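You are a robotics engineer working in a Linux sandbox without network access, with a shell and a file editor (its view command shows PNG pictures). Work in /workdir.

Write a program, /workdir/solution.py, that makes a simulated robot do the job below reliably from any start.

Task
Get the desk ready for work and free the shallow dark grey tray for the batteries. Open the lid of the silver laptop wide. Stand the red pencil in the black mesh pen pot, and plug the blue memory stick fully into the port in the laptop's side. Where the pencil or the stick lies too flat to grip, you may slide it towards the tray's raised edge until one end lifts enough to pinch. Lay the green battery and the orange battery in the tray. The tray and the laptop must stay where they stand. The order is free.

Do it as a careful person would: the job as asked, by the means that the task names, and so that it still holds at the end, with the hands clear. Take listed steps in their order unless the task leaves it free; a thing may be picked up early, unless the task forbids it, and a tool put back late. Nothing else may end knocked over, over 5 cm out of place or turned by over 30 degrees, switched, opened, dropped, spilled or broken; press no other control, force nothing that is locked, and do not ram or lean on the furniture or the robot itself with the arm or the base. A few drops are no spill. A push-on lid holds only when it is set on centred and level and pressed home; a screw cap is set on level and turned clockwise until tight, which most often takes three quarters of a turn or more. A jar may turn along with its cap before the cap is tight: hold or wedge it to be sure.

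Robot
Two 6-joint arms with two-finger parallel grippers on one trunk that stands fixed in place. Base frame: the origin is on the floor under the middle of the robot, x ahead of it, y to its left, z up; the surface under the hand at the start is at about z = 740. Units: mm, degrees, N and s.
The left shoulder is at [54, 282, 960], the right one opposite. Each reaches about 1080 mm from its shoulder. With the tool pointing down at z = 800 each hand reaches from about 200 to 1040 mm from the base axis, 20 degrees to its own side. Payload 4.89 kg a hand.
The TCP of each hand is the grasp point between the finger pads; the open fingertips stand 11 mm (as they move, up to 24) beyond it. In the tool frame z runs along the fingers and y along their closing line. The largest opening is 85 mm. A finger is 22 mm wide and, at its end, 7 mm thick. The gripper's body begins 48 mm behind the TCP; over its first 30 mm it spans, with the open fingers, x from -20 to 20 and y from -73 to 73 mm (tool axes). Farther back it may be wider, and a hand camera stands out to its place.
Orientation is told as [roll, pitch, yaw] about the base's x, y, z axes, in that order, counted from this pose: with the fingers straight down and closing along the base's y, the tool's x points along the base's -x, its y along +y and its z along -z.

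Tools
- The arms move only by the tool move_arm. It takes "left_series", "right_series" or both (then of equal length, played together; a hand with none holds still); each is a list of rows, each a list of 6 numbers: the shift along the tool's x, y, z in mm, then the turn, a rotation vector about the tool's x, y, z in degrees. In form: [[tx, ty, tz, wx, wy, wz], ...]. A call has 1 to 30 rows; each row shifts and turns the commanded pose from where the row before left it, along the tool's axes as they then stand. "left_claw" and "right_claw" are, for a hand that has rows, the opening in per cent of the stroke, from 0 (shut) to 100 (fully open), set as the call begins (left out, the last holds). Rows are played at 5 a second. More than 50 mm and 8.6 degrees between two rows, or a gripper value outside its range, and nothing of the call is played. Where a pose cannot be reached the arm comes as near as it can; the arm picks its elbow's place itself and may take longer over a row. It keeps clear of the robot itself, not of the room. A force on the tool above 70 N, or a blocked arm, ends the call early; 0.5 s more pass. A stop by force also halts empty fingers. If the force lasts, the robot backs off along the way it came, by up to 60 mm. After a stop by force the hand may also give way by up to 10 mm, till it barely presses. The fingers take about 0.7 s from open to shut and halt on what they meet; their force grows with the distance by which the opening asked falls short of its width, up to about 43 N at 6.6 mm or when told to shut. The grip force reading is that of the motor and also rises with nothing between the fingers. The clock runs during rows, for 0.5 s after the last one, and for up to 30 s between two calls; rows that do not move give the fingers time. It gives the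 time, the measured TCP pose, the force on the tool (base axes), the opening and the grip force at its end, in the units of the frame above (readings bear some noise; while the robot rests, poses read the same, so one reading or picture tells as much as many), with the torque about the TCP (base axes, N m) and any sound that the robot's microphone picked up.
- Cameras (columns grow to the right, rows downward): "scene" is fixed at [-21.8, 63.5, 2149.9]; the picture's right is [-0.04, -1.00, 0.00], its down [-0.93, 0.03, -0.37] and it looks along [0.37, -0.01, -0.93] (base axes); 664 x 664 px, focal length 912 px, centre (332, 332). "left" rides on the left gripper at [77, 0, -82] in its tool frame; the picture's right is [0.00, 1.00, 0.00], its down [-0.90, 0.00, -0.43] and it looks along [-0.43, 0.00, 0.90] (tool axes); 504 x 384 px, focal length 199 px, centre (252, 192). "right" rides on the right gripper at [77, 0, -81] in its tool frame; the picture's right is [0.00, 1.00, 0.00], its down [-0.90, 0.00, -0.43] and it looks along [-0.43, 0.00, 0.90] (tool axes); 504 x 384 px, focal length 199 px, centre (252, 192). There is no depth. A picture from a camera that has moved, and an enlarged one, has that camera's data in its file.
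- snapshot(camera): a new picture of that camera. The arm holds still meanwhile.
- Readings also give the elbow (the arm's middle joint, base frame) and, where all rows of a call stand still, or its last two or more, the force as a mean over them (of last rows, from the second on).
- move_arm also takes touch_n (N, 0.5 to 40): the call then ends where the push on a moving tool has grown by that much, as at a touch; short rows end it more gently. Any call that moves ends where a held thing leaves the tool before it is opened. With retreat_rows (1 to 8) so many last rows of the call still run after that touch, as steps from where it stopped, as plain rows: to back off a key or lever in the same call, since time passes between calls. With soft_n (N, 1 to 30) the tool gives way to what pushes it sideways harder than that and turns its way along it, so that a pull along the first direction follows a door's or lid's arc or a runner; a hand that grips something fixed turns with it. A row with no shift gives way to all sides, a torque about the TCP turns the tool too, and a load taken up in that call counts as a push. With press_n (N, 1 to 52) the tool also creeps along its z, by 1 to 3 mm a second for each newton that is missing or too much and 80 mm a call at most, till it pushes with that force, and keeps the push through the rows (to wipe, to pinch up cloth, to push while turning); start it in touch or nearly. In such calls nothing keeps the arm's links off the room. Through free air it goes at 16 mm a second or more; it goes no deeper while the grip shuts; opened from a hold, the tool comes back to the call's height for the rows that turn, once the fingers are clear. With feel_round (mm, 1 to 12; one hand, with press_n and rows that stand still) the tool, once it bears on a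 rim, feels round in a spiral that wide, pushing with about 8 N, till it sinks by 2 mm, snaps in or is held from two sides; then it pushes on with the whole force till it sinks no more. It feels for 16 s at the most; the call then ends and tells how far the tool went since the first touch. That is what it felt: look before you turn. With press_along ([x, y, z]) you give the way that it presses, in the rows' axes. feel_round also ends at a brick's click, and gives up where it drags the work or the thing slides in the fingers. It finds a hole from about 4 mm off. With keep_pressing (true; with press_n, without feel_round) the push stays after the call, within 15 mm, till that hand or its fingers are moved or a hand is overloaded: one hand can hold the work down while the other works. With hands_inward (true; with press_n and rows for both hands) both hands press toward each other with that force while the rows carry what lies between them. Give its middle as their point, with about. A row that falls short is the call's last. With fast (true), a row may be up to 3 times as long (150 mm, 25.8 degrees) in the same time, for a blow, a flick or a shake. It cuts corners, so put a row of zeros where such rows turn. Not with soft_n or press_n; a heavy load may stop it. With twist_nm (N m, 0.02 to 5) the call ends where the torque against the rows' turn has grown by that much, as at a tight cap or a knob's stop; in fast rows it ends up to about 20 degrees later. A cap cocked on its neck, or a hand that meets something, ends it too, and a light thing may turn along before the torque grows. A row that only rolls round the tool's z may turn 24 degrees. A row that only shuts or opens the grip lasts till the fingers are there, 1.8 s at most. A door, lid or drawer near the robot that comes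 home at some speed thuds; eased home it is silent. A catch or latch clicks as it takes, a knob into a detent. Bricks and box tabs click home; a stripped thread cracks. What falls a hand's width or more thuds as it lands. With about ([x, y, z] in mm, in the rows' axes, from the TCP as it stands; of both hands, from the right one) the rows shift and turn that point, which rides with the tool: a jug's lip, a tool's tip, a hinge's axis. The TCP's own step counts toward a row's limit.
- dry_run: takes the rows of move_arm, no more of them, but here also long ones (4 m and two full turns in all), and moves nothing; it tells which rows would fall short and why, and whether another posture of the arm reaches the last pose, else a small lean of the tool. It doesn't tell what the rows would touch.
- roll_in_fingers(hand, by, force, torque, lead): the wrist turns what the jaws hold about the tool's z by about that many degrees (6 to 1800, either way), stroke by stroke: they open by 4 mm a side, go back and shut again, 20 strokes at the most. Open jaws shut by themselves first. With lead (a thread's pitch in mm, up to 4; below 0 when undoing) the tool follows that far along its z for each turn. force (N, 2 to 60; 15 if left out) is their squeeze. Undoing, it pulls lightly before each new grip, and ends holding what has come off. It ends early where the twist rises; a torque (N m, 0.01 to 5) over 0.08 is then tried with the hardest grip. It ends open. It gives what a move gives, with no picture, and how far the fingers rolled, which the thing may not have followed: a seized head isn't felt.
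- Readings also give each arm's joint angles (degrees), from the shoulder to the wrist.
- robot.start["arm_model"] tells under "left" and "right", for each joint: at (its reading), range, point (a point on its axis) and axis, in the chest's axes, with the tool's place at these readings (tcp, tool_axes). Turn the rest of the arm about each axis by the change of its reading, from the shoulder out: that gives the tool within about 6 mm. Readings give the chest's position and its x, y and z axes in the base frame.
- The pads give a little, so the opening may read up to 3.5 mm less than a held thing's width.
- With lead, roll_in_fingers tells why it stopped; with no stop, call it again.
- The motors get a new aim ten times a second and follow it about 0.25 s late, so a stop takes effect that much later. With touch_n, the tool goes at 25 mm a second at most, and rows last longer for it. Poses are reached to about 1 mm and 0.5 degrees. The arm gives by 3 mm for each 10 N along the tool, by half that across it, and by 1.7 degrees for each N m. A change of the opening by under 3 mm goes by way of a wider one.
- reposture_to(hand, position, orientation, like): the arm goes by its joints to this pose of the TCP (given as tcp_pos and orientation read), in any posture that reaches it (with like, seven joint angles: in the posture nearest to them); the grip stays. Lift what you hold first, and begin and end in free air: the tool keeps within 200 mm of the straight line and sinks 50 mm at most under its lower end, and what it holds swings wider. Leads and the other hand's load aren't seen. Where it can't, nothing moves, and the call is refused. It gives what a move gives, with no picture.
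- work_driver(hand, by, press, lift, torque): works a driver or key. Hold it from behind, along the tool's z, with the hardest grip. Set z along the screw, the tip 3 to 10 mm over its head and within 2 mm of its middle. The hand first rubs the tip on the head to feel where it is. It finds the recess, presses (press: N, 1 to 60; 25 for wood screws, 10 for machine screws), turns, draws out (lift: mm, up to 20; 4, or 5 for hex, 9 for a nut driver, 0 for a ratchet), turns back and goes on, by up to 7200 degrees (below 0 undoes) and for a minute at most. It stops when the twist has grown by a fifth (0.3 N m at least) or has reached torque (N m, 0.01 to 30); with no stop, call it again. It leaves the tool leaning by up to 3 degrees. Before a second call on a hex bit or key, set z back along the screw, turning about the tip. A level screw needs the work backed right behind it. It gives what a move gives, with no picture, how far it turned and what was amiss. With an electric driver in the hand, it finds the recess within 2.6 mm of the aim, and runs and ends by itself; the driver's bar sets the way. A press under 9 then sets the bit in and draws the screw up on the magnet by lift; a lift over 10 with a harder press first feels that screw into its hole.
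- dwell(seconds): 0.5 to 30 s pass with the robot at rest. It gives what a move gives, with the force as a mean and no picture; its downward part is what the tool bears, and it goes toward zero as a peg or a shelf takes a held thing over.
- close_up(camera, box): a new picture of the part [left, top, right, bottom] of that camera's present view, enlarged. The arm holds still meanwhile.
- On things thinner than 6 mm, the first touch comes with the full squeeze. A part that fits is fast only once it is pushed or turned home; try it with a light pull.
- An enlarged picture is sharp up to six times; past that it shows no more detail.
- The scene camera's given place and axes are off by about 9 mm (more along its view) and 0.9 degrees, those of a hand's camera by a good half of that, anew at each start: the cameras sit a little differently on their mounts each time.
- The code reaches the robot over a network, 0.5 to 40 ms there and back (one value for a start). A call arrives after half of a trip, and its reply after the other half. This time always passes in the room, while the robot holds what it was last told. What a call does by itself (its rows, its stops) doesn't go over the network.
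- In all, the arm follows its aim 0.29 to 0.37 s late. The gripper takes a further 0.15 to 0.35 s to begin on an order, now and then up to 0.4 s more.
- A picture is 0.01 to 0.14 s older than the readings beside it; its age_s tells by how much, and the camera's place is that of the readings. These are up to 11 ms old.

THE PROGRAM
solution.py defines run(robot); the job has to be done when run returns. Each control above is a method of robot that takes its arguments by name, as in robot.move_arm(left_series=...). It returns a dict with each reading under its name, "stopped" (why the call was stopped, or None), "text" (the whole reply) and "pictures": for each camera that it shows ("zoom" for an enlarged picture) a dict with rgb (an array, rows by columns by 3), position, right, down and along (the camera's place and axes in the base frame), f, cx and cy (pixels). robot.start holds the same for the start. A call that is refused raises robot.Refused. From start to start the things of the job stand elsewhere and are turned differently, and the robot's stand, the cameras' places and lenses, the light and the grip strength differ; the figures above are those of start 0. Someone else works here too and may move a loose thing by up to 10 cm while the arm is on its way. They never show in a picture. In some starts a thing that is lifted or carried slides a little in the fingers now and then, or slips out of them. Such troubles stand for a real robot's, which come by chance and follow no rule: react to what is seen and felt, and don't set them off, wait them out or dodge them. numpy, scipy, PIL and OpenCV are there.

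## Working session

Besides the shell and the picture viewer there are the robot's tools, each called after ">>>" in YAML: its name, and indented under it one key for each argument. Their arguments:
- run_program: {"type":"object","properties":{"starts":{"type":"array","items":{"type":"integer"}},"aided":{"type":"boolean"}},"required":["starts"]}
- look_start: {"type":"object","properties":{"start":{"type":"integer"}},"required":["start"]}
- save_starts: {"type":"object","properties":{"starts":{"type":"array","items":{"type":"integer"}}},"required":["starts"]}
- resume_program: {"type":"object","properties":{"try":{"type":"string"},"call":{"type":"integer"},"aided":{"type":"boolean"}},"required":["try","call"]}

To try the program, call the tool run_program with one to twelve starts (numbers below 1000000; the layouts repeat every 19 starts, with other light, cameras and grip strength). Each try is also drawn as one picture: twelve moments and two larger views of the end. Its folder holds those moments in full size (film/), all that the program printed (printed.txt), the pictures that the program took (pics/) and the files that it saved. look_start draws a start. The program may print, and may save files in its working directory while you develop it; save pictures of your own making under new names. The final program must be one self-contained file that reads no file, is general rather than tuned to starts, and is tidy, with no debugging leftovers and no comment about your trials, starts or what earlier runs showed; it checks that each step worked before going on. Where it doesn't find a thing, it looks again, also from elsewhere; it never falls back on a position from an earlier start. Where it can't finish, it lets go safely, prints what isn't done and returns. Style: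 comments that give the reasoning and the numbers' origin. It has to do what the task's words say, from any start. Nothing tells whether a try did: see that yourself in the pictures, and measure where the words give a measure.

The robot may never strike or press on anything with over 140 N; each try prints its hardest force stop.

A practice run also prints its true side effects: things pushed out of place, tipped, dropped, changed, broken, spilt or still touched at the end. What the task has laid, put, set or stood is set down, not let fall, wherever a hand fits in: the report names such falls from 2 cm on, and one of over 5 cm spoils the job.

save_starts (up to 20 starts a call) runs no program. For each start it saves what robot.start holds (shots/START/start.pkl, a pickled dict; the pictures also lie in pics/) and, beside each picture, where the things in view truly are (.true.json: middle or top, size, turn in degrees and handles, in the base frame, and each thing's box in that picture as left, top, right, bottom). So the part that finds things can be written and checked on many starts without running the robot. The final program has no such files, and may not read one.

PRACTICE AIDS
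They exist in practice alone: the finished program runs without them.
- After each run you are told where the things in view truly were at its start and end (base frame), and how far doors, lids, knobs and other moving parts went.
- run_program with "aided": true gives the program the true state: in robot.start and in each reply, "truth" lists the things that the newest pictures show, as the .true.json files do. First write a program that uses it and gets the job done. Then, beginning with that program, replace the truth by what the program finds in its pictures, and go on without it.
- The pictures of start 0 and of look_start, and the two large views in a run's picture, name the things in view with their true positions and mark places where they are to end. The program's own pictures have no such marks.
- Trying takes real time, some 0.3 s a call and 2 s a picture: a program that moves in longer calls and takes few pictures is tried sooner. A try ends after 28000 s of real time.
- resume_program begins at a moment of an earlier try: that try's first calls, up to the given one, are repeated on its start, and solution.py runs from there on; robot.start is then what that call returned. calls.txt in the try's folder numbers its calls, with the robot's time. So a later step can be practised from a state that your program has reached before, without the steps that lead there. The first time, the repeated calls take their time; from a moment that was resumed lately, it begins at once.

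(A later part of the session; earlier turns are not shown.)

>>> run_program:
  starts: [1,2,4,6,10,11,14,16]

```text
start 1: the program ran to its end; ended at 41 s after 29 calls; force stops 0; side effects: none; picture: runs/012_start1/film.png
truly, at the start (base frame, mm): laptop lid middle [440.0, 305.0, 805.0], turned to 24.4 degrees (shut 0.0, open 130.0); pencil middle [438.0, -10.0, 744.0], turned -84.0 degrees; pen pot middle [537.0, -299.0, 789.0], turned -149.0 degrees; memory stick middle [390.0, -71.0, 747.0], turned 90.0 degrees; laptop middle [428.0, 304.0, 746.0], turned 8.0 degrees; rechargeable battery middle [308.0, -15.0, 747.0], turned 27.0 degrees; battery tray top [390.0, -50.0, 744.0], turned -90.0 degrees; rechargeable battery middle [551.0, -210.0, 747.0], turned 69.0 degrees; curved monitor middle [715.0, -71.0, 1043.0], turned to 0.0 degrees (shut -3.0, open 14.0); monitor stand middle [733.0, -68.0, 925.0], turned -89.0 degrees; interface output knob middle [725.0, 212.0, 791.0], turned to 170.0 degrees (shut 0.0, open 270.0); interface gain knob middle [671.0, 261.0, 760.0], turned to 0.0 degrees (shut 0.0, open 270.0); battery tray middle [390.0, -50.0, 744.0], turned -90.0 degrees
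truly, at the end (base frame, mm): laptop lid middle [440.0, 305.0, 805.0], turned to 24.4 degrees (shut 0.0, open 130.0); pencil middle [438.0, -10.0, 744.0], turned -84.0 degrees; pen pot middle [537.0, -299.0, 789.0], turned -149.0 degrees; memory stick middle [390.0, -71.0, 747.0], turned 90.0 degrees; laptop middle [428.0, 304.0, 746.0], turned 8.0 degrees; rechargeable battery middle [308.0, -15.0, 747.0], turned 27.0 degrees; battery tray top [390.0, -50.0, 744.0], turned -90.0 degrees; rechargeable battery middle [551.0, -210.0, 747.0], turned 69.0 degrees; battery tray middle [390.0, -50.0, 744.0], turned -90.0 degrees; curved monitor middle [715.0, -71.0, 1043.0], turned to 0.0 degrees (shut -3.0, open 14.0); monitor stand middle [733.0, -68.0, 925.0], turned -89.0 degrees; phantom power switch middle [691.0, 197.0, 754.0], slid to -0.0 (shut 0.0, open 12.0); interface line knob middle [683.0, 216.0, 760.0], turned to 100.0 degrees (shut 0.0, open 270.0); laptop trackpad middle [362.0, 300.0, 751.0], slid to -0.0 (shut 0.0, open 1.0); drum swing knob middle [387.0, -633.0, 804.0], turned to 90.0 degrees (shut 0.0, open 270.0); interface output knob middle [725.0, 212.0, 791.0], turned to 170.0 degrees (shut 0.0, open 270.0)
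truly, parts that move: laptop lid turns from 0 (shut) to 130 (open) degrees: 24.4 at the start, 24.4 to 24.4 on the way, 24.4 at the end; curved monitor turns from -3 (shut) to 14 (open) degrees: 0 at the start, 0 to 0 on the way, 0 at the end; interface output knob turns from 0 (shut) to 270 (open) degrees: 170 at the start, 170 to 170 on the way, 170 at the end; interface gain knob turns from 0 (shut) to 270 (open) degrees: 0 at the start, 0 to 0 on the way, 0 at the end; laptop trackpad slides from 0 (shut) to 1 (open) mm: -0 at the start, -0 to -0 on the way, -0 at the end; monitor input button slides from 0 (shut) to 2 (open) mm: -0 at the start, -0 to -0 on the way, -0 at the end; interface line knob turns from 0 (shut) to 270 (open) degrees: 100 at the start, 100 to 100 on the way, 100 at the end; left mouse button slides from 0 (shut) to 1 (open) mm: -0 at the start, -0 to -0 on the way, -0 at the end

start 2: the program ran to its end; ended at 41 s after 29 calls; force stops 0; side effects: none; picture: runs/012_start2/film.png
truly, at the start (base frame, mm): laptop lid middle [490.0, 205.0, 805.0], turned to 24.4 degrees (shut 0.0, open 130.0); pencil middle [522.0, -301.0, 744.0], turned 6.0 degrees; pen pot middle [562.0, -406.0, 789.0], turned 135.0 degrees; memory stick middle [440.0, -171.0, 747.0], turned 90.0 degrees; laptop middle [478.0, 204.0, 746.0], turned 8.0 degrees; rechargeable battery middle [334.0, -116.0, 747.0], turned -163.0 degrees; battery tray top [440.0, -150.0, 744.0], turned -90.0 degrees; rechargeable battery middle [461.0, -368.0, 747.0], turned 65.0 degrees; curved monitor middle [765.0, -170.0, 1043.0], turned to 0.0 degrees (shut -3.0, open 14.0); laptop trackpad middle [412.0, 200.0, 751.0], slid to -0.0 (shut 0.0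, open 1.0)
truly, at the end (base frame, mm): laptop lid middle [490.0, 205.0, 805.0], turned to 24.4 degrees (shut 0.0, open 130.0); pencil middle [522.0, -301.0, 744.0], turned 6.0 degrees; pen pot middle [562.0, -406.0, 789.0], turned 135.0 degrees; memory stick middle [440.0, -171.0, 747.0], turned 90.0 degrees; laptop middle [478.0, 204.0, 746.0], turned 8.0 degrees; rechargeable battery middle [334.0, -116.0, 747.0], turned -163.0 degrees; battery tray top [440.0, -150.0, 744.0], turned -90.0 degrees; rechargeable battery middle [461.0, -368.0, 747.0], turned 65.0 degrees; battery tray middle [440.0, -150.0, 744.0], turned -90.0 degrees; laptop trackpad middle [412.0, 200.0, 751.0], slid to -0.0 (shut 0.0, open 1.0); curved monitor middle [765.0, -170.0, 1043.0], turned to 0.0 degrees (shut -3.0, open 14.0); interface line knob middle [733.0, 116.0, 760.0], turned to 100.0 degrees (shut 0.0, open 270.0); interface gain knob middle [721.0, 161.0, 760.0], turned to 0.0 degrees (shut 0.0, open 270.0); monitor stand middle [783.0, -168.0, 925.0], turned -89.0 degrees; interface output knob middle [775.0, 112.0, 791.0], turned to 170.0 degrees (shut 0.0, open 270.0); audio interface middle [782.0, 150.0, 762.0], turned -76.0 degrees
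truly, parts that move: laptop lid turns from 0 (shut) to 130 (open) degrees: 24.4 at the start, 24.4 to 24.4 on the way, 24.4 at the end; curved monitor turns from -3 (shut) to 14 (open) degrees: 0 at the start, 0 to 0 on the way, 0 at the end; laptop trackpad slides from 0 (shut) to 1 (open) mm: -0 at the start, -0 to -0 on the way, -0 at the end; interface gain knob turns from 0 (shut) to 270 (open) degrees: 0 at the start, 0 to 0 on the way, 0 at the end; laptop enter key slides from 0 (shut) to 1 (open) mm: -0 at the start, -0 to -0 on the way, -0 at the end; interface line knob turns from 0 (shut) to 270 (open) degrees: 100 at the start, 100 to 100 on the way, 100 at the end; phantom power switch slides from 0 (shut) to 12 (open) mm: -0 at the start, -0 to -0 on the way, -0 at the end; interface output knob turns from 0 (shut) to 270 (open) degrees: 170 at the start, 170 to 170 on the way, 170 at the end

start 4: the program ran to its end; ended at 39 s after 29 calls; force stops 0; side effects: none; picture: runs/012_start4/film.png
truly, at the start (base frame, mm): laptop lid middle [440.0, 305.0, 805.0], turned to 24.4 degrees (shut 0.0, open 130.0); pencil middle [340.0, -130.0, 744.0], turned 172.0 degrees; pen pot middle [430.0, -222.0, 789.0], turned 112.0 degrees; memory stick middle [390.0, -71.0, 747.0], turned 90.0 degrees; laptop middle [428.0, 304.0, 746.0], turned 8.0 degrees; rechargeable battery middle [506.0, -100.0, 747.0], turned 151.0 degrees; battery tray top [390.0, -50.0, 744.0], turned -90.0 degrees; rechargeable battery middle [292.0, -310.0, 747.0], turned 28.0 degrees; curved monitor middle [715.0, -71.0, 1043.0], turned to 0.0 degrees (shut -3.0, open 14.0); monitor stand middle [733.0, -68.0, 925.0], turned -89.0 degrees; battery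 tray middle [390.0, -50.0, 744.0], turned -90.0 degrees
truly, at the end (base frame, mm): laptop lid middle [440.0, 305.0, 805.0], turned to 24.4 degrees (shut 0.0, open 130.0); pencil middle [340.0, -130.0, 744.0], turned 172.0 degrees; pen pot middle [430.0, -222.0, 789.0], turned 112.0 degrees; memory stick middle [390.0, -71.0, 747.0], turned 90.0 degrees; laptop middle [428.0, 304.0, 746.0], turned 8.0 degrees; rechargeable battery middle [506.0, -100.0, 747.0], turned 151.0 degrees; battery tray top [390.0, -50.0, 744.0], turned -90.0 degrees; rechargeable battery middle [292.0, -310.0, 747.0], turned 28.0 degrees; battery tray middle [390.0, -50.0, 744.0], turned -90.0 degrees; curved monitor middle [715.0, -71.0, 1043.0], turned to 0.0 degrees (shut -3.0, open 14.0); monitor stand middle [733.0, -68.0, 925.0], turned -89.0 degrees; phantom power switch middle [691.0, 197.0, 754.0], slid to -0.0 (shut 0.0, open 12.0); interface line knob middle [683.0, 216.0, 760.0], turned to 100.0 degrees (shut 0.0, open 270.0); laptop trackpad middle [362.0, 300.0, 751.0], slid to -0.0 (shut 0.0, open 1.0); drum swing knob middle [387.0, -633.0, 804.0], turned to 90.0 degrees (shut 0.0, open 270.0); drum accent knob middle [425.0, -636.0, 804.0], turned to 90.0 degrees (shut 0.0, open 270.0)
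truly, parts that move: laptop lid turns from 0 (shut) to 130 (open) degrees: 24.4 at the start, 24.4 to 24.4 on the way, 24.4 at the end; curved monitor turns from -3 (shut) to 14 (open) degrees: 0 at the start, 0 to 0 on the way, 0 at the end; laptop trackpad slides from 0 (shut) to 1 (open) mm: -0 at the start, -0 to -0 on the way, -0 at the end; phantom power switch slides from 0 (shut) to 12 (open) mm: -0 at the start, -0 to -0 on the way, -0 at the end; interface line knob turns from 0 (shut) to 270 (open) degrees: 100 at the start, 100 to 100 on the way, 100 at the end; left mouse button slides from 0 (shut) to 1 (open) mm: -0 at the start, -0 to -0 on the way, -0 at the end; interface output knob turns from 0 (shut) to 270 (open) degrees: 170 at the start, 170 to 170 on the way, 170 at the end; laptop enter key slides from 0 (shut) to 1 (open) mm: -0 at the start, -0 to -0 on the way, -0 at the end

start 6: the program ran to its end; ended at 41 s after 29 calls; force stops 0; side effects: none; picture: runs/012_start6/film.png
truly, at the start (base frame, mm): laptop lid middle [490.0, 255.0, 805.0], turned to 24.4 degrees (shut 0.0, open 130.0); pencil middle [459.0, -214.0, 744.0], turned -33.0 degrees; pen pot middle [502.0, -307.0, 789.0], turned -8.0 degrees; memory stick middle [440.0, -121.0, 747.0], turned 90.0 degrees; laptop middle [478.0, 254.0, 746.0], turned 8.0 degrees; rechargeable battery middle [329.0, -318.0, 747.0], turned -148.0 degrees; battery tray top [440.0, -100.0, 744.0], turned -90.0 degrees; rechargeable battery middle [585.0, -232.0, 747.0], turned 40.0 degrees; curved monitor middle [765.0, -121.0, 1043.0], turned to 0.0 degrees (shut -3.0, open 14.0); monitor stand middle [783.0, -118.0, 925.0], turned -89.0 degrees; interface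 output knob middle [775.0, 162.0, 791.0], turned to 170.0 degrees (shut 0.0, open 270.0); laptop trackpad middle [412.0, 250.0, 751.0], slid to -0.0 (shut 0.0, open 1.0); interface gain knob middle [721.0, 210.0, 760.0], turned to 0.0 degrees (shut 0.0, open 270.0); interface line knob middle [733.0, 166.0, 760.0], turned to 100.0 degrees (shut 0.0, open 270.0)
truly, at the end (base frame, mm): laptop lid middle [490.0, 255.0, 805.0], turned to 24.4 degrees (shut 0.0, open 130.0); pencil middle [459.0, -214.0, 744.0], turned -33.0 degrees; pen pot middle [502.0, -307.0, 789.0], turned -8.0 degrees; memory stick middle [440.0, -121.0, 747.0], turned 90.0 degrees; laptop middle [478.0, 254.0, 746.0], turned 8.0 degrees; rechargeable battery middle [329.0, -318.0, 747.0], turned -148.0 degrees; battery tray top [440.0, -100.0, 744.0], turned -90.0 degrees; rechargeable battery middle [585.0, -232.0, 747.0], turned 40.0 degrees; battery tray middle [440.0, -100.0, 744.0], turned -90.0 degrees; laptop enter key middle [525.0, 137.0, 751.0], slid to -0.0 (shut 0.0, open 1.0); curved monitor middle [765.0, -121.0, 1043.0], turned to 0.0 degrees (shut -3.0, open 14.0); laptop trackpad middle [412.0, 250.0, 751.0], slid to -0.0 (shut 0.0, open 1.0); monitor stand middle [783.0, -118.0, 925.0], turned -89.0 degrees; phantom power switch middle [741.0, 147.0, 754.0], slid to -0.0 (shut 0.0, open 12.0); interface line knob middle [733.0, 166.0, 760.0], turned to 100.0 degrees (shut 0.0, open 270.0); interface output knob middle [775.0, 162.0, 791.0], turned to 170.0 degrees (shut 0.0, open 270.0)
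truly, parts that move: laptop lid turns from 0 (shut) to 130 (open) degrees: 24.4 at the start, 24.4 to 24.4 on the way, 24.4 at the end; curved monitor turns from -3 (shut) to 14 (open) degrees: 0 at the start, 0 to 0 on the way, 0 at the end; interface output knob turns from 0 (shut) to 270 (open) degrees: 170 at the start, 170 to 170 on the way, 170 at the end; laptop trackpad slides from 0 (shut) to 1 (open) mm: -0 at the start, -0 to -0 on the way, -0 at the end; interface gain knob turns from 0 (shut) to 270 (open) degrees: 0 at the start, 0 to 0 on the way, 0 at the end; interface line knob turns from 0 (shut) to 270 (open) degrees: 100 at the start, 100 to 100 on the way, 100 at the end; laptop enter key slides from 0 (shut) to 1 (open) mm: -0 at the start, -0 to -0 on the way, -0 at the end; left mouse button slides from 0 (shut) to 1 (open) mm: -0 at the start, -0 to -0 on the way, -0 at the end

start 10: the program ran to its end; ended at 41 s after 29 calls; force stops 0; side effects: none; picture: runs/012_start10/film.png
truly, at the start (base frame, mm): laptop lid middle [490.0, 255.0, 805.0], turned to 24.4 degrees (shut 0.0, open 130.0); pencil middle [399.0, -277.0, 744.0], turned -6.0 degrees; pen pot middle [585.0, -183.0, 789.0], turned -109.0 degrees; memory stick middle [440.0, -121.0, 747.0], turned 90.0 degrees; laptop middle [478.0, 254.0, 746.0], turned 8.0 degrees; rechargeable battery middle [598.0, -262.0, 747.0], turned 74.0 degrees; battery tray top [440.0, -100.0, 744.0], turned -90.0 degrees; rechargeable battery middle [385.0, -212.0, 747.0], turned 4.0 degrees; curved monitor middle [765.0, -121.0, 1043.0], turned to 0.0 degrees (shut -3.0, open 14.0)
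truly, at the end (base frame, mm): laptop lid middle [490.0, 255.0, 805.0], turned to 24.4 degrees (shut 0.0, open 130.0); pencil middle [399.0, -277.0, 744.0], turned -6.0 degrees; pen pot middle [585.0, -183.0, 789.0], turned -109.0 degrees; memory stick middle [440.0, -121.0, 747.0], turned 90.0 degrees; laptop middle [478.0, 254.0, 746.0], turned 8.0 degrees; rechargeable battery middle [598.0, -262.0, 747.0], turned 74.0 degrees; battery tray top [440.0, -100.0, 744.0], turned -90.0 degrees; rechargeable battery middle [385.0, -212.0, 747.0], turned 4.0 degrees; battery tray middle [440.0, -100.0, 744.0], turned -90.0 degrees; laptop enter key middle [525.0, 137.0, 751.0], slid to -0.0 (shut 0.0, open 1.0); curved monitor middle [765.0, -121.0, 1043.0], turned to 0.0 degrees (shut -3.0, open 14.0); laptop trackpad middle [412.0, 250.0, 751.0], slid to -0.0 (shut 0.0, open 1.0); monitor stand middle [783.0, -118.0, 925.0], turned -89.0 degrees; phantom power switch middle [741.0, 147.0, 754.0], slid to -0.0 (shut 0.0, open 12.0); interface line knob middle [733.0, 166.0, 760.0], turned to 100.0 degrees (shut 0.0, open 270.0); interface output knob middle [775.0, 162.0, 791.0], turned to 170.0 degrees (shut 0.0, open 270.0)
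truly, parts that move: laptop lid turns from 0 (shut) to 130 (open) degrees: 24.4 at the start, 24.4 to 24.4 on the way, 24.4 at the end; curved monitor turns from -3 (shut) to 14 (open) degrees: 0 at the start, 0 to 0 on the way, 0 at the end; laptop trackpad slides from 0 (shut) to 1 (open) mm: -0 at the start, -0 to -0 on the way, -0 at the end; interface line knob turns from 0 (shut) to 270 (open) degrees: 100 at the start, 100 to 100 on the way, 100 at the end; interface output knob turns from 0 (shut) to 270 (open) degrees: 170 at the start, 170 to 170 on the way, 170 at the end; interface gain knob turns from 0 (shut) to 270 (open) degrees: 0 at the start, 0 to 0 on the way, 0 at the end; laptop enter key slides from 0 (shut) to 1 (open) mm: -0 at the start, -0 to -0 on the way, -0 at the end; left mouse button slides from 0 (shut) to 1 (open) mm: -0 at the start, -0 to -0 on the way, -0 at the end

start 11: the program ran to its end; ended at 41 s after 29 calls; force stops 0; side effects: none; picture: runs/012_start11/film.png
truly, at the start (base frame, mm): laptop lid middle [490.0, 205.0, 805.0], turned to 24.4 degrees (shut 0.0, open 130.0); pencil middle [359.0, -355.0, 744.0], turned 169.0 degrees; pen pot middle [543.0, -194.0, 789.0], turned 116.0 degrees; memory stick middle [440.0, -171.0, 747.0], turned 90.0 degrees; laptop middle [478.0, 204.0, 746.0], turned 8.0 degrees; rechargeable battery middle [550.0, -412.0, 747.0], turned 102.0 degrees; battery tray top [440.0, -150.0, 744.0], turned -90.0 degrees; rechargeable battery middle [333.0, -181.0, 747.0], turned 102.0 degrees; curved monitor middle [765.0, -171.0, 1043.0], turned to 0.0 degrees (shut -3.0, open 14.0)
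truly, at the end (base frame, mm): laptop lid middle [490.0, 205.0, 805.0], turned to 24.4 degrees (shut 0.0, open 130.0); pencil middle [359.0, -355.0, 744.0], turned 169.0 degrees; pen pot middle [543.0, -194.0, 789.0], turned 116.0 degrees; memory stick middle [440.0, -171.0, 747.0], turned 90.0 degrees; laptop middle [478.0, 204.0, 746.0], turned 8.0 degrees; rechargeable battery middle [550.0, -412.0, 747.0], turned 102.0 degrees; battery tray top [440.0, -150.0, 744.0], turned -90.0 degrees; rechargeable battery middle [333.0, -181.0, 747.0], turned 102.0 degrees; battery tray middle [440.0, -150.0, 744.0], turned -90.0 degrees; laptop trackpad middle [412.0, 200.0, 751.0], slid to -0.0 (shut 0.0, open 1.0); curved monitor middle [765.0, -171.0, 1043.0], turned to 0.0 degrees (shut -3.0, open 14.0); interface line knob middle [733.0, 116.0, 760.0], turned to 100.0 degrees (shut 0.0, open 270.0); interface gain knob middle [721.0, 160.0, 760.0], turned to 0.0 degrees (shut 0.0, open 270.0); monitor stand middle [783.0, -168.0, 925.0], turned -89.0 degrees; interface output knob middle [775.0, 112.0, 791.0], turned to 170.0 degrees (shut 0.0, open 270.0); audio interface middle [782.0, 150.0, 762.0], turned -76.0 degrees
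truly, parts that move: laptop lid turns from 0 (shut) to 130 (open) degrees: 24.4 at the start, 24.4 to 24.4 on the way, 24.4 at the end; curved monitor turns from -3 (shut) to 14 (open) degrees: 0 at the start, 0 to 0 on the way, 0 at the end; laptop trackpad slides from 0 (shut) to 1 (open) mm: -0 at the start, -0 to -0 on the way, -0 at the end; interface line knob turns from 0 (shut) to 270 (open) degrees: 100 at the start, 100 to 100 on the way, 100 at the end; interface output knob turns from 0 (shut) to 270 (open) degrees: 170 at the start, 170 to 170 on the way, 170 at the end; interface gain knob turns from 0 (shut) to 270 (open) degrees: 0 at the start, 0 to 0 on the way, 0 at the end; laptop enter key slides from 0 (shut) to 1 (open) mm: -0 at the start, -0 to -0 on the way, -0 at the end; phantom power switch slides from 0 (shut) to 12 (open) mm: -0 at the start, -0 to -0 on the way, -0 at the end

start 14: the program ran to its end; ended at 41 s after 29 calls; force stops 0; side effects: none; picture: runs/012_start14/film.png
truly, at the start (base frame, mm): laptop lid middle [540.0, 255.0, 805.0], turned to 24.4 degrees (shut 0.0, open 130.0); pencil middle [628.0, -186.0, 744.0], turned -38.0 degrees; pen pot middle [393.0, -369.0, 789.0], turned -180.0 degrees; memory stick middle [490.0, -121.0, 747.0], turned 90.0 degrees; laptop middle [528.0, 254.0, 746.0], turned 8.0 degrees; rechargeable battery middle [464.0, -234.0, 747.0], turned 164.0 degrees; battery tray top [490.0, -100.0, 744.0], turned -90.0 degrees; rechargeable battery middle [475.0, -370.0, 747.0], turned -136.0 degrees; curved monitor middle [815.0, -121.0, 1043.0], turned to 0.0 degrees (shut -3.0, open 14.0); laptop trackpad middle [462.0, 250.0, 751.0], slid to -0.0 (shut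 0.0, open 1.0)
truly, at the end (base frame, mm): laptop lid middle [540.0, 255.0, 805.0], turned to 24.4 degrees (shut 0.0, open 130.0); pencil middle [628.0, -186.0, 744.0], turned -38.0 degrees; pen pot middle [393.0, -369.0, 789.0], turned -180.0 degrees; memory stick middle [490.0, -121.0, 747.0], turned 90.0 degrees; laptop middle [528.0, 254.0, 746.0], turned 8.0 degrees; rechargeable battery middle [464.0, -234.0, 747.0], turned 164.0 degrees; battery tray top [490.0, -100.0, 744.0], turned -90.0 degrees; rechargeable battery middle [475.0, -370.0, 747.0], turned -136.0 degrees; battery tray middle [490.0, -100.0, 744.0], turned -90.0 degrees; laptop enter key middle [575.0, 137.0, 751.0], slid to -0.0 (shut 0.0, open 1.0); laptop trackpad middle [462.0, 250.0, 751.0], slid to -0.0 (shut 0.0, open 1.0); curved monitor middle [815.0, -121.0, 1043.0], turned to 0.0 degrees (shut -3.0, open 14.0); monitor stand middle [833.0, -118.0, 925.0], turned -89.0 degrees; drum volume knob middle [431.0, -686.0, 804.0], turned to 180.0 degrees (shut 0.0, open 270.0)
truly, parts that move: laptop lid turns from 0 (shut) to 130 (open) degrees: 24.4 at the start, 24.4 to 24.4 on the way, 24.4 at the end; curved monitor turns from -3 (shut) to 14 (open) degrees: 0 at the start, 0 to 0 on the way, 0 at the end; laptop trackpad slides from 0 (shut) to 1 (open) mm: -0 at the start, -0 to -0 on the way, -0 at the end; laptop enter key slides from 0 (shut) to 1 (open) mm: -0 at the start, -0 to -0 on the way, -0 at the end; laptop space bar slides from 0 (shut) to 1 (open) mm: -0 at the start, -0 to -0 on the way, -0 at the end; left mouse button slides from 0 (shut) to 1 (open) mm: -0 at the start, -0 to -0 on the way, -0 at the end; right mouse button slides from 0 (shut) to 1 (open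) mm: -0 at the start, -0 to -0 on the way, -0 at the end; drum volume knob turns from 0 (shut) to 270 (open) degrees: 180 at the start, 180 to 180 on the way, 180 at the end

start 16: the program ran to its end; ended at 42 s after 29 calls; force stops 0; side effects: none; picture: runs/012_start16/film.png
truly, at the start (base frame, mm): laptop lid middle [490.0, 205.0, 805.0], turned to 24.4 degrees (shut 0.0, open 130.0); pencil middle [383.0, -256.0, 744.0], turned 22.0 degrees; pen pot middle [545.0, -335.0, 789.0], turned 91.0 degrees; memory stick middle [440.0, -171.0, 747.0], turned 90.0 degrees; laptop middle [478.0, 204.0, 746.0], turned 8.0 degrees; rechargeable battery middle [535.0, -449.0, 747.0], turned 106.0 degrees; battery tray top [440.0, -150.0, 744.0], turned -90.0 degrees; rechargeable battery middle [624.0, -334.0, 747.0], turned 100.0 degrees; curved monitor middle [765.0, -171.0, 1043.0], turned to 0.0 degrees (shut -3.0, open 14.0)
truly, at the end (base frame, mm): laptop lid middle [490.0, 205.0, 805.0], turned to 24.4 degrees (shut 0.0, open 130.0); pencil middle [383.0, -256.0, 744.0], turned 22.0 degrees; pen pot middle [545.0, -335.0, 789.0], turned 91.0 degrees; memory stick middle [440.0, -171.0, 747.0], turned 90.0 degrees; laptop middle [478.0, 204.0, 746.0], turned 8.0 degrees; rechargeable battery middle [535.0, -449.0, 747.0], turned 106.0 degrees; battery tray top [440.0, -150.0, 744.0], turned -90.0 degrees; rechargeable battery middle [624.0, -334.0, 747.0], turned 100.0 degrees; battery tray middle [440.0, -150.0, 744.0], turned -90.0 degrees; laptop trackpad middle [412.0, 200.0, 751.0], slid to -0.0 (shut 0.0, open 1.0); curved monitor middle [765.0, -171.0, 1043.0], turned to 0.0 degrees (shut -3.0, open 14.0); interface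 line knob middle [733.0, 116.0, 760.0], turned to 100.0 degrees (shut 0.0, open 270.0); interface gain knob middle [721.0, 160.0, 760.0], turned to 0.0 degrees (shut 0.0, open 270.0); monitor stand middle [783.0, -168.0, 925.0], turned -89.0 degrees; interface output knob middle [775.0, 112.0, 791.0], turned to 170.0 degrees (shut 0.0, open 270.0); audio interface middle [782.0, 150.0, 762.0], turned -76.0 degrees
truly, parts that move: laptop lid turns from 0 (shut) to 130 (open) degrees: 24.4 at the start, 24.4 to 24.4 on the way, 24.4 at the end; curved monitor turns from -3 (shut) to 14 (open) degrees: 0 at the start, 0 to 0 on the way, 0 at the end; laptop trackpad slides from 0 (shut) to 1 (open) mm: -0 at the start, -0 to -0 on the way, -0 at the end; interface line knob turns from 0 (shut) to 270 (open) degrees: 100 at the start, 100 to 100 on the way, 100 at the end; interface output knob turns from 0 (shut) to 270 (open) degrees: 170 at the start, 170 to 170 on the way, 170 at the end; interface gain knob turns from 0 (shut) to 270 (open) degrees: 0 at the start, 0 to 0 on the way, 0 at the end; laptop enter key slides from 0 (shut) to 1 (open) mm: -0 at the start, -0 to -0 on the way, -0 at the end; phantom power switch slides from 0 (shut) to 12 (open) mm: -0 at the start, -0 to -0 on the way, -0 at the end
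```

```bash
cd /workdir && ls . dev runs shots && cat dev/p1_core.py
```

```text
.:
dev
pics
runs
shots
solution.py
start0
tab.py

dev:
an1.py
an2.py
an3.py
an4.py
an5.py
an6.py
an7.py
an8.py
base0.py
mont.py
p1_core.py

runs:
002_start0
003_start0
004_start0
004_start10
005_start0
006_start0
007_start0
008_start0
009_start0
010_start0
011_start0
012_start1
012_start10
012_start11
012_start14
012_start16
012_start2
012_start4
012_start6

shots:
0
1
10
11
12
13
14
15
16
17
18
2
3
4
5
6
7
8
9
"""Ready the desk: open the laptop, plug in the stick, lay the batteries in the
tray and stand the pencil in the pot.

Everything is found with the two hand cameras, which first calibrate
themselves on the wood grain. Grips and set-downs are chosen by testing a
model of the hand against what was seen. Each job is a loop of look, act and
look again, so a thing that was moved or has slipped is simply fetched anew.
Units: mm, degrees, N; base frame unless said otherwise.
"""
from collections import namedtuple

import cv2
import numpy as np
from scipy.optimize import minimize
from scipy.spatial.transform import Rotation

DESK = 740.0                      # from the robot's description
UP = np.array([0.0, 0.0, 1.0])


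class Trouble(Exception):
    """A step did not work; its text says what was seen or felt."""


# ---------------------------------------------------------------- geometry

Pose = namedtuple("Pose", "p R")  # R's columns are the tool's x, y and z


def unit(v):
    return np.asarray(v, float) / np.linalg.norm(v)


def heading(angle):
    """The level unit vector at this angle from the base's x."""
    a = np.radians(angle)
    return np.array([np.cos(a), np.sin(a), 0.0])


def bearing(v):
    return float(np.degrees(np.arctan2(v[1], v[0])))


def turn(axis, angle):
    return Rotation.from_rotvec(unit(axis) * np.radians(angle)).as_matrix()


def axes(roll=0.0, pitch=0.0, yaw=0.0):
    """Tool axes for an orientation as the robot reads it."""
    euler = Rotation.from_euler("xyz", [roll, pitch, yaw], degrees=True)
    return euler.as_matrix() @ np.diag([-1.0, 1.0, -1.0])


def pointing(z, x):
    """Tool axes with the fingers along z and the camera on the side of x."""
    z = unit(z)
    x = unit(x - z * (x @ z))
    return np.column_stack([x, np.cross(z, x), z])


def shifted(pose, by):
    return Pose(pose.p + by, pose.R)


def at_height(pose, z):
    return Pose(np.array([pose.p[0], pose.p[1], z]), pose.R)


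def tip_reach(opening):
    """How far the fingertips stand beyond the TCP.

    Each finger swings on a 57 mm link, which gives the described 11 mm when
    open and 24 mm when nearly shut.
    """
    return np.sqrt(57.0 ** 2 - (opening / 2 - 6.0) ** 2) - 33.0


# --------------------------------------------------------------------- arms

# Link sizes, read off robot.start["arm_model"].
UPPER_ARM, FOREARM, WRIST_OUT, WRIST_ON, WRIST_TO_TCP = 425.0, 392.0, 134.0, 100.0, 242.0
STROKE = 85.0
CAMERA_AT = np.array([77.0, 0.0, -81.7])   # tool frame, as described

Posture = namedtuple("Posture", "roll margin joints")


class Arm:
    """One arm: absolute poses in, rows of move_arm out; and its camera."""

    def __init__(self, robot, side):
        self.robot, self.side = robot, side
        sign = 1.0 if side == "left" else -1.0
        self.base = np.array([60.0, 420.0 * sign, 960.0])
        self.offset = -WRIST_OUT * sign          # the wrist lies inward of the arm
        self.mount = np.zeros(6)                 # camera error, see calibrate()
        self.read(robot.start)
        self.aim = self.pose                     # the commanded pose, as far as known

    def read(self, reply):
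        self.text = reply["text"]
        self.stopped = reply["stopped"]
        self.pose = Pose(np.array(reply[self.side + "_tcp_pos"], float),
                         axes(*reply[self.side + "_orientation"]))
        self.opening = reply[self.side + "_grip_width"]
        self.force = np.array(reply[self.side + "_wrist_force"], float)

    def wrist(self, p, z):
        """The wrist's middle, the arm plane's normal and the last but one joint's axis."""
        middle = p - WRIST_TO_TCP * z
        out = middle - self.base
        slant = np.arcsin(np.clip(self.offset / np.hypot(out[0], out[1]), -1, 1))
        normal = heading(bearing(out) - np.degrees(slant) + 90)
        return middle, normal, unit(np.cross(z, normal))

    def posture(self, pose):
        """The last joint's angle, the room left to any limit, and the joints' places.

        The margin counts 1 for ample room and falls below 0 where the arm
        would be folded, stretched, at the last joint's stop (175 degrees) or
        near the straight wrist, where it swings wildly.
        """
        x, _, z = pose.R.T
        middle, normal, axis = self.wrist(pose.p, z)
        roll = np.degrees(np.arctan2(np.cross(axis, -x) @ z, axis @ -x))
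        bend = middle - WRIST_ON * axis
        forearm_end = bend - self.offset * normal
        line = forearm_end - self.base
        span = np.linalg.norm(line)
        along = (UPPER_ARM ** 2 - FOREARM ** 2 + span ** 2) / (2 * span)
        rise = np.sqrt(max(UPPER_ARM ** 2 - along ** 2, 0.0))
        elbow = self.base + (line * along + np.cross(line, normal) * rise) / span
        ahead = line @ np.cross(normal, UP)
        margin = min((168 - abs(roll)) / 25, (ahead - 130) / 80, (795 - span) / 50,
                     (0.9 - abs(z @ normal)) / 0.2, 1.0)
        return Posture(roll, margin, np.array([middle, bend, forearm_end, elbow]))

    def swing(self, start, end):
        """Poses along a straight line on which the last joint turns evenly.

        The shortest turn between two orientations may lead through that
        joint's stop; this way never does.
        """
        rolls = self.posture(start).roll, self.posture(end).roll
        tilt = np.degrees(np.arccos(np.clip(start.R[:, 2] @ end.R[:, 2], -1, 1)))
        count = int(max(np.linalg.norm(end.p - start.p) / 45,
                        np.hypot(rolls[1] - rolls[0], tilt) / 7.5)) + 1
        poses = []
        for t in np.arange(1, count) / count:
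            p = start.p + t * (end.p - start.p)
            z = unit(start.R[:, 2] + t * (end.R[:, 2] - start.R[:, 2]))
            back = turn(z, rolls[0] + t * (rolls[1] - rolls[0])) @ self.wrist(p, z)[2]
            poses.append(Pose(p, pointing(z, -back)))
        return poses + [end]

    def rows(self, poses, step=48.0):
        """Rows that lead through the poses, each with the pose it ends at."""
        (p, R), rows = self.aim, []
        for goal in poses:
            spin = Rotation.from_matrix(R.T @ goal.R).as_rotvec()
            count = int(max(np.linalg.norm(goal.p - p) / step,
                            np.degrees(np.linalg.norm(spin)) / 8.4)) + 1
            shift, spin = (goal.p - p) / count, spin / count
            for _ in range(count):
                row = [float(v) for v in (*(R.T @ shift), *np.degrees(spin))]
                p, R = p + shift, R @ Rotation.from_rotvec(spin).as_matrix()
                rows.append((row, Pose(p, R)))
        return rows

    def move(self, poses, opening=None, step=48.0, rest=1, touch=None):
        """Go through the poses; False if the robot ended the move early.

        The arm lags by a third of a second, so rows at rest let it arrive
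        before the reading, or the next picture, is taken.
        """
        rows = self.rows(poses, step)
        last = rows[-1][1] if rows else self.aim
        rows += [([0.0] * 6, last)] * (0 if touch else rest)
        options = {"touch_n": touch} if touch else {}
        if opening is not None:
            options[self.side + "_claw"] = float(np.clip(100 * opening / STROKE, 0, 100))
        for first in range(0, len(rows), 30):
            part = rows[first:first + 30]
            self.read(self.robot.move_arm(
                **{self.side + "_series": [row for row, _ in part]}, **options))
            short = "out of reach" in self.text
            self.aim = self.pose if short or self.stopped else part[-1][1]
            if short:
                raise Trouble(f"the {self.side} arm could not reach a pose")
            if self.stopped:
                return False
        return True

    def go(self, *poses, **options):
        """A move through free air, which nothing should stop."""
        if not self.move(poses, **options):
            raise Trouble(f"the {self.side} arm was stopped: {self.stopped}")

    def settle(self, pose, within=0.4):
        """Poses are reached to 1 mm only; take out the rest by the readings."""
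        self.go(pose, rest=2)
        for _ in range(3):
            if np.abs(self.pose.p - pose.p).max() <= within:
                break
            self.aim = self.pose
            self.go(pose, rest=2)

    def grip(self, opening):
        """Set the fingers and wait for them: up to 0.75 s to begin, 0.7 s to go."""
        self.move([], opening=opening, rest=5)

    def view(self, picture):
        """The camera's place is tied to the TCP reading, which is what moves are aimed by."""
        return View(picture, self.pose.p + self.pose.R @ CAMERA_AT, self.mount, on_hand=True)

    def look(self, point=None, zoom=1.0):
        """A picture, enlarged about a point if one is given."""
        if point is None:
            return self.view(self.robot.snapshot(camera=self.side)["pictures"][self.side])
        seen = (self.pose.R.T @ (point - self.pose.p) - CAMERA_AT) @ CAMERA_AXES
        seen = (seen - self.mount[:3]) @ Rotation.from_rotvec(self.mount[3:], True).as_matrix()
        half = HALF_PICTURE / zoom
        middle = np.clip(HALF_PICTURE + FOCAL * seen[:2] / seen[2], half, 2 * HALF_PICTURE - half)
        return self.view(self.close_up(*(middle - half), *(middle + half)))

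    def close_up(self, *box):
        box = [float(v) for v in np.clip(box, 0, np.tile(2 * HALF_PICTURE, 2))]
        return self.robot.close_up(camera=self.side, box=box)["pictures"]["zoom"]

    def panorama(self):
        """The part of the view that the fingers leave free, at twice the detail."""
        halves = [self.close_up(left, 24, left + 252, 216) for left in (0, 252)]
        return self.view(dict(halves[0], rgb=np.hstack([half["rgb"] for half in halves])))


# ----------------------------------------------------------------- pictures

# The hand cameras, as described: picture axes in the tool frame, lens, size.
CAMERA_AXES = np.array([[0.0, 1.0, 0.0], [-0.9026, 0.0, -0.4305], [-0.4305, 0.0, 0.9026]]).T
FOCAL, HALF_PICTURE = 199.1, np.array([252.0, 192.0])


class View:
    """A picture and where it was taken from."""

    def __init__(self, picture, position, mount, on_hand):
        self.rgb = np.asarray(picture["rgb"], np.float32)
        self.focal = picture["f"]
        self.centre = np.array([picture["cx"], picture["cy"]]) - 0.5
        self.given = Pose(np.asarray(position, float),
                          np.column_stack([picture[k] for k in ("right", "down", "along")]))
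        self.on_hand = on_hand
        self.correct(mount)

    def correct(self, mount):
        """Shift (mm) and turn (degrees) the camera in its own axes."""
        self.p = self.given.p + self.given.R @ mount[:3]
        self.R = self.given.R @ Rotation.from_rotvec(mount[3:6], True).as_matrix()

    def pixels(self, points):
        seen = (points - self.p) @ self.R
        return self.centre + self.focal * seen[..., :2] / np.maximum(seen[..., 2:], 1.0)

    def on_level(self, pixels, z):
        """Where the rays through these pixels meet the level z."""
        rays = ((pixels - self.centre) / self.focal) @ self.R[:, :2].T + self.R[:, 2]
        return self.p + rays * (z - self.p[2]) / rays[..., 2:]

    def shows(self, points):
        """Which points are in the picture and not behind the open fingers or the palm."""
        pixels = self.pixels(points)
        inside = ((pixels > 0) & (pixels < np.array(self.rgb.shape[1::-1]) - 1)).all(-1)
        if not self.on_hand:
            return inside
        across, down = np.moveaxis((pixels - self.centre) / self.focal, -1, 0)
        return inside & ((down < 0.12) | ((np.abs(across) < 0.27) & (down < 0.6)))

    def sample(self, image, points):
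        """The image's values at the points (any shape of array)."""
        pixels = self.pixels(points).astype(np.float32)
        grid = pixels.reshape(-1, *pixels.shape[-2:])
        values = cv2.remap(image, grid[..., 0], grid[..., 1], cv2.INTER_LINEAR,
                           borderMode=cv2.BORDER_REPLICATE)
        return values.reshape(pixels.shape[:-1] + image.shape[2:])


def level_grid(centre, half, step, z):
    """A square of points at the level z; columns run along x, rows along y."""
    ticks = np.arange(-half, half + step / 2, step)
    x, y = np.meshgrid(centre[0] + ticks, centre[1] + ticks)
    return np.stack([x, y, np.full_like(x, z)], -1)


def blur(image, sigma):
    return cv2.GaussianBlur(image, (0, 0), sigma)
```

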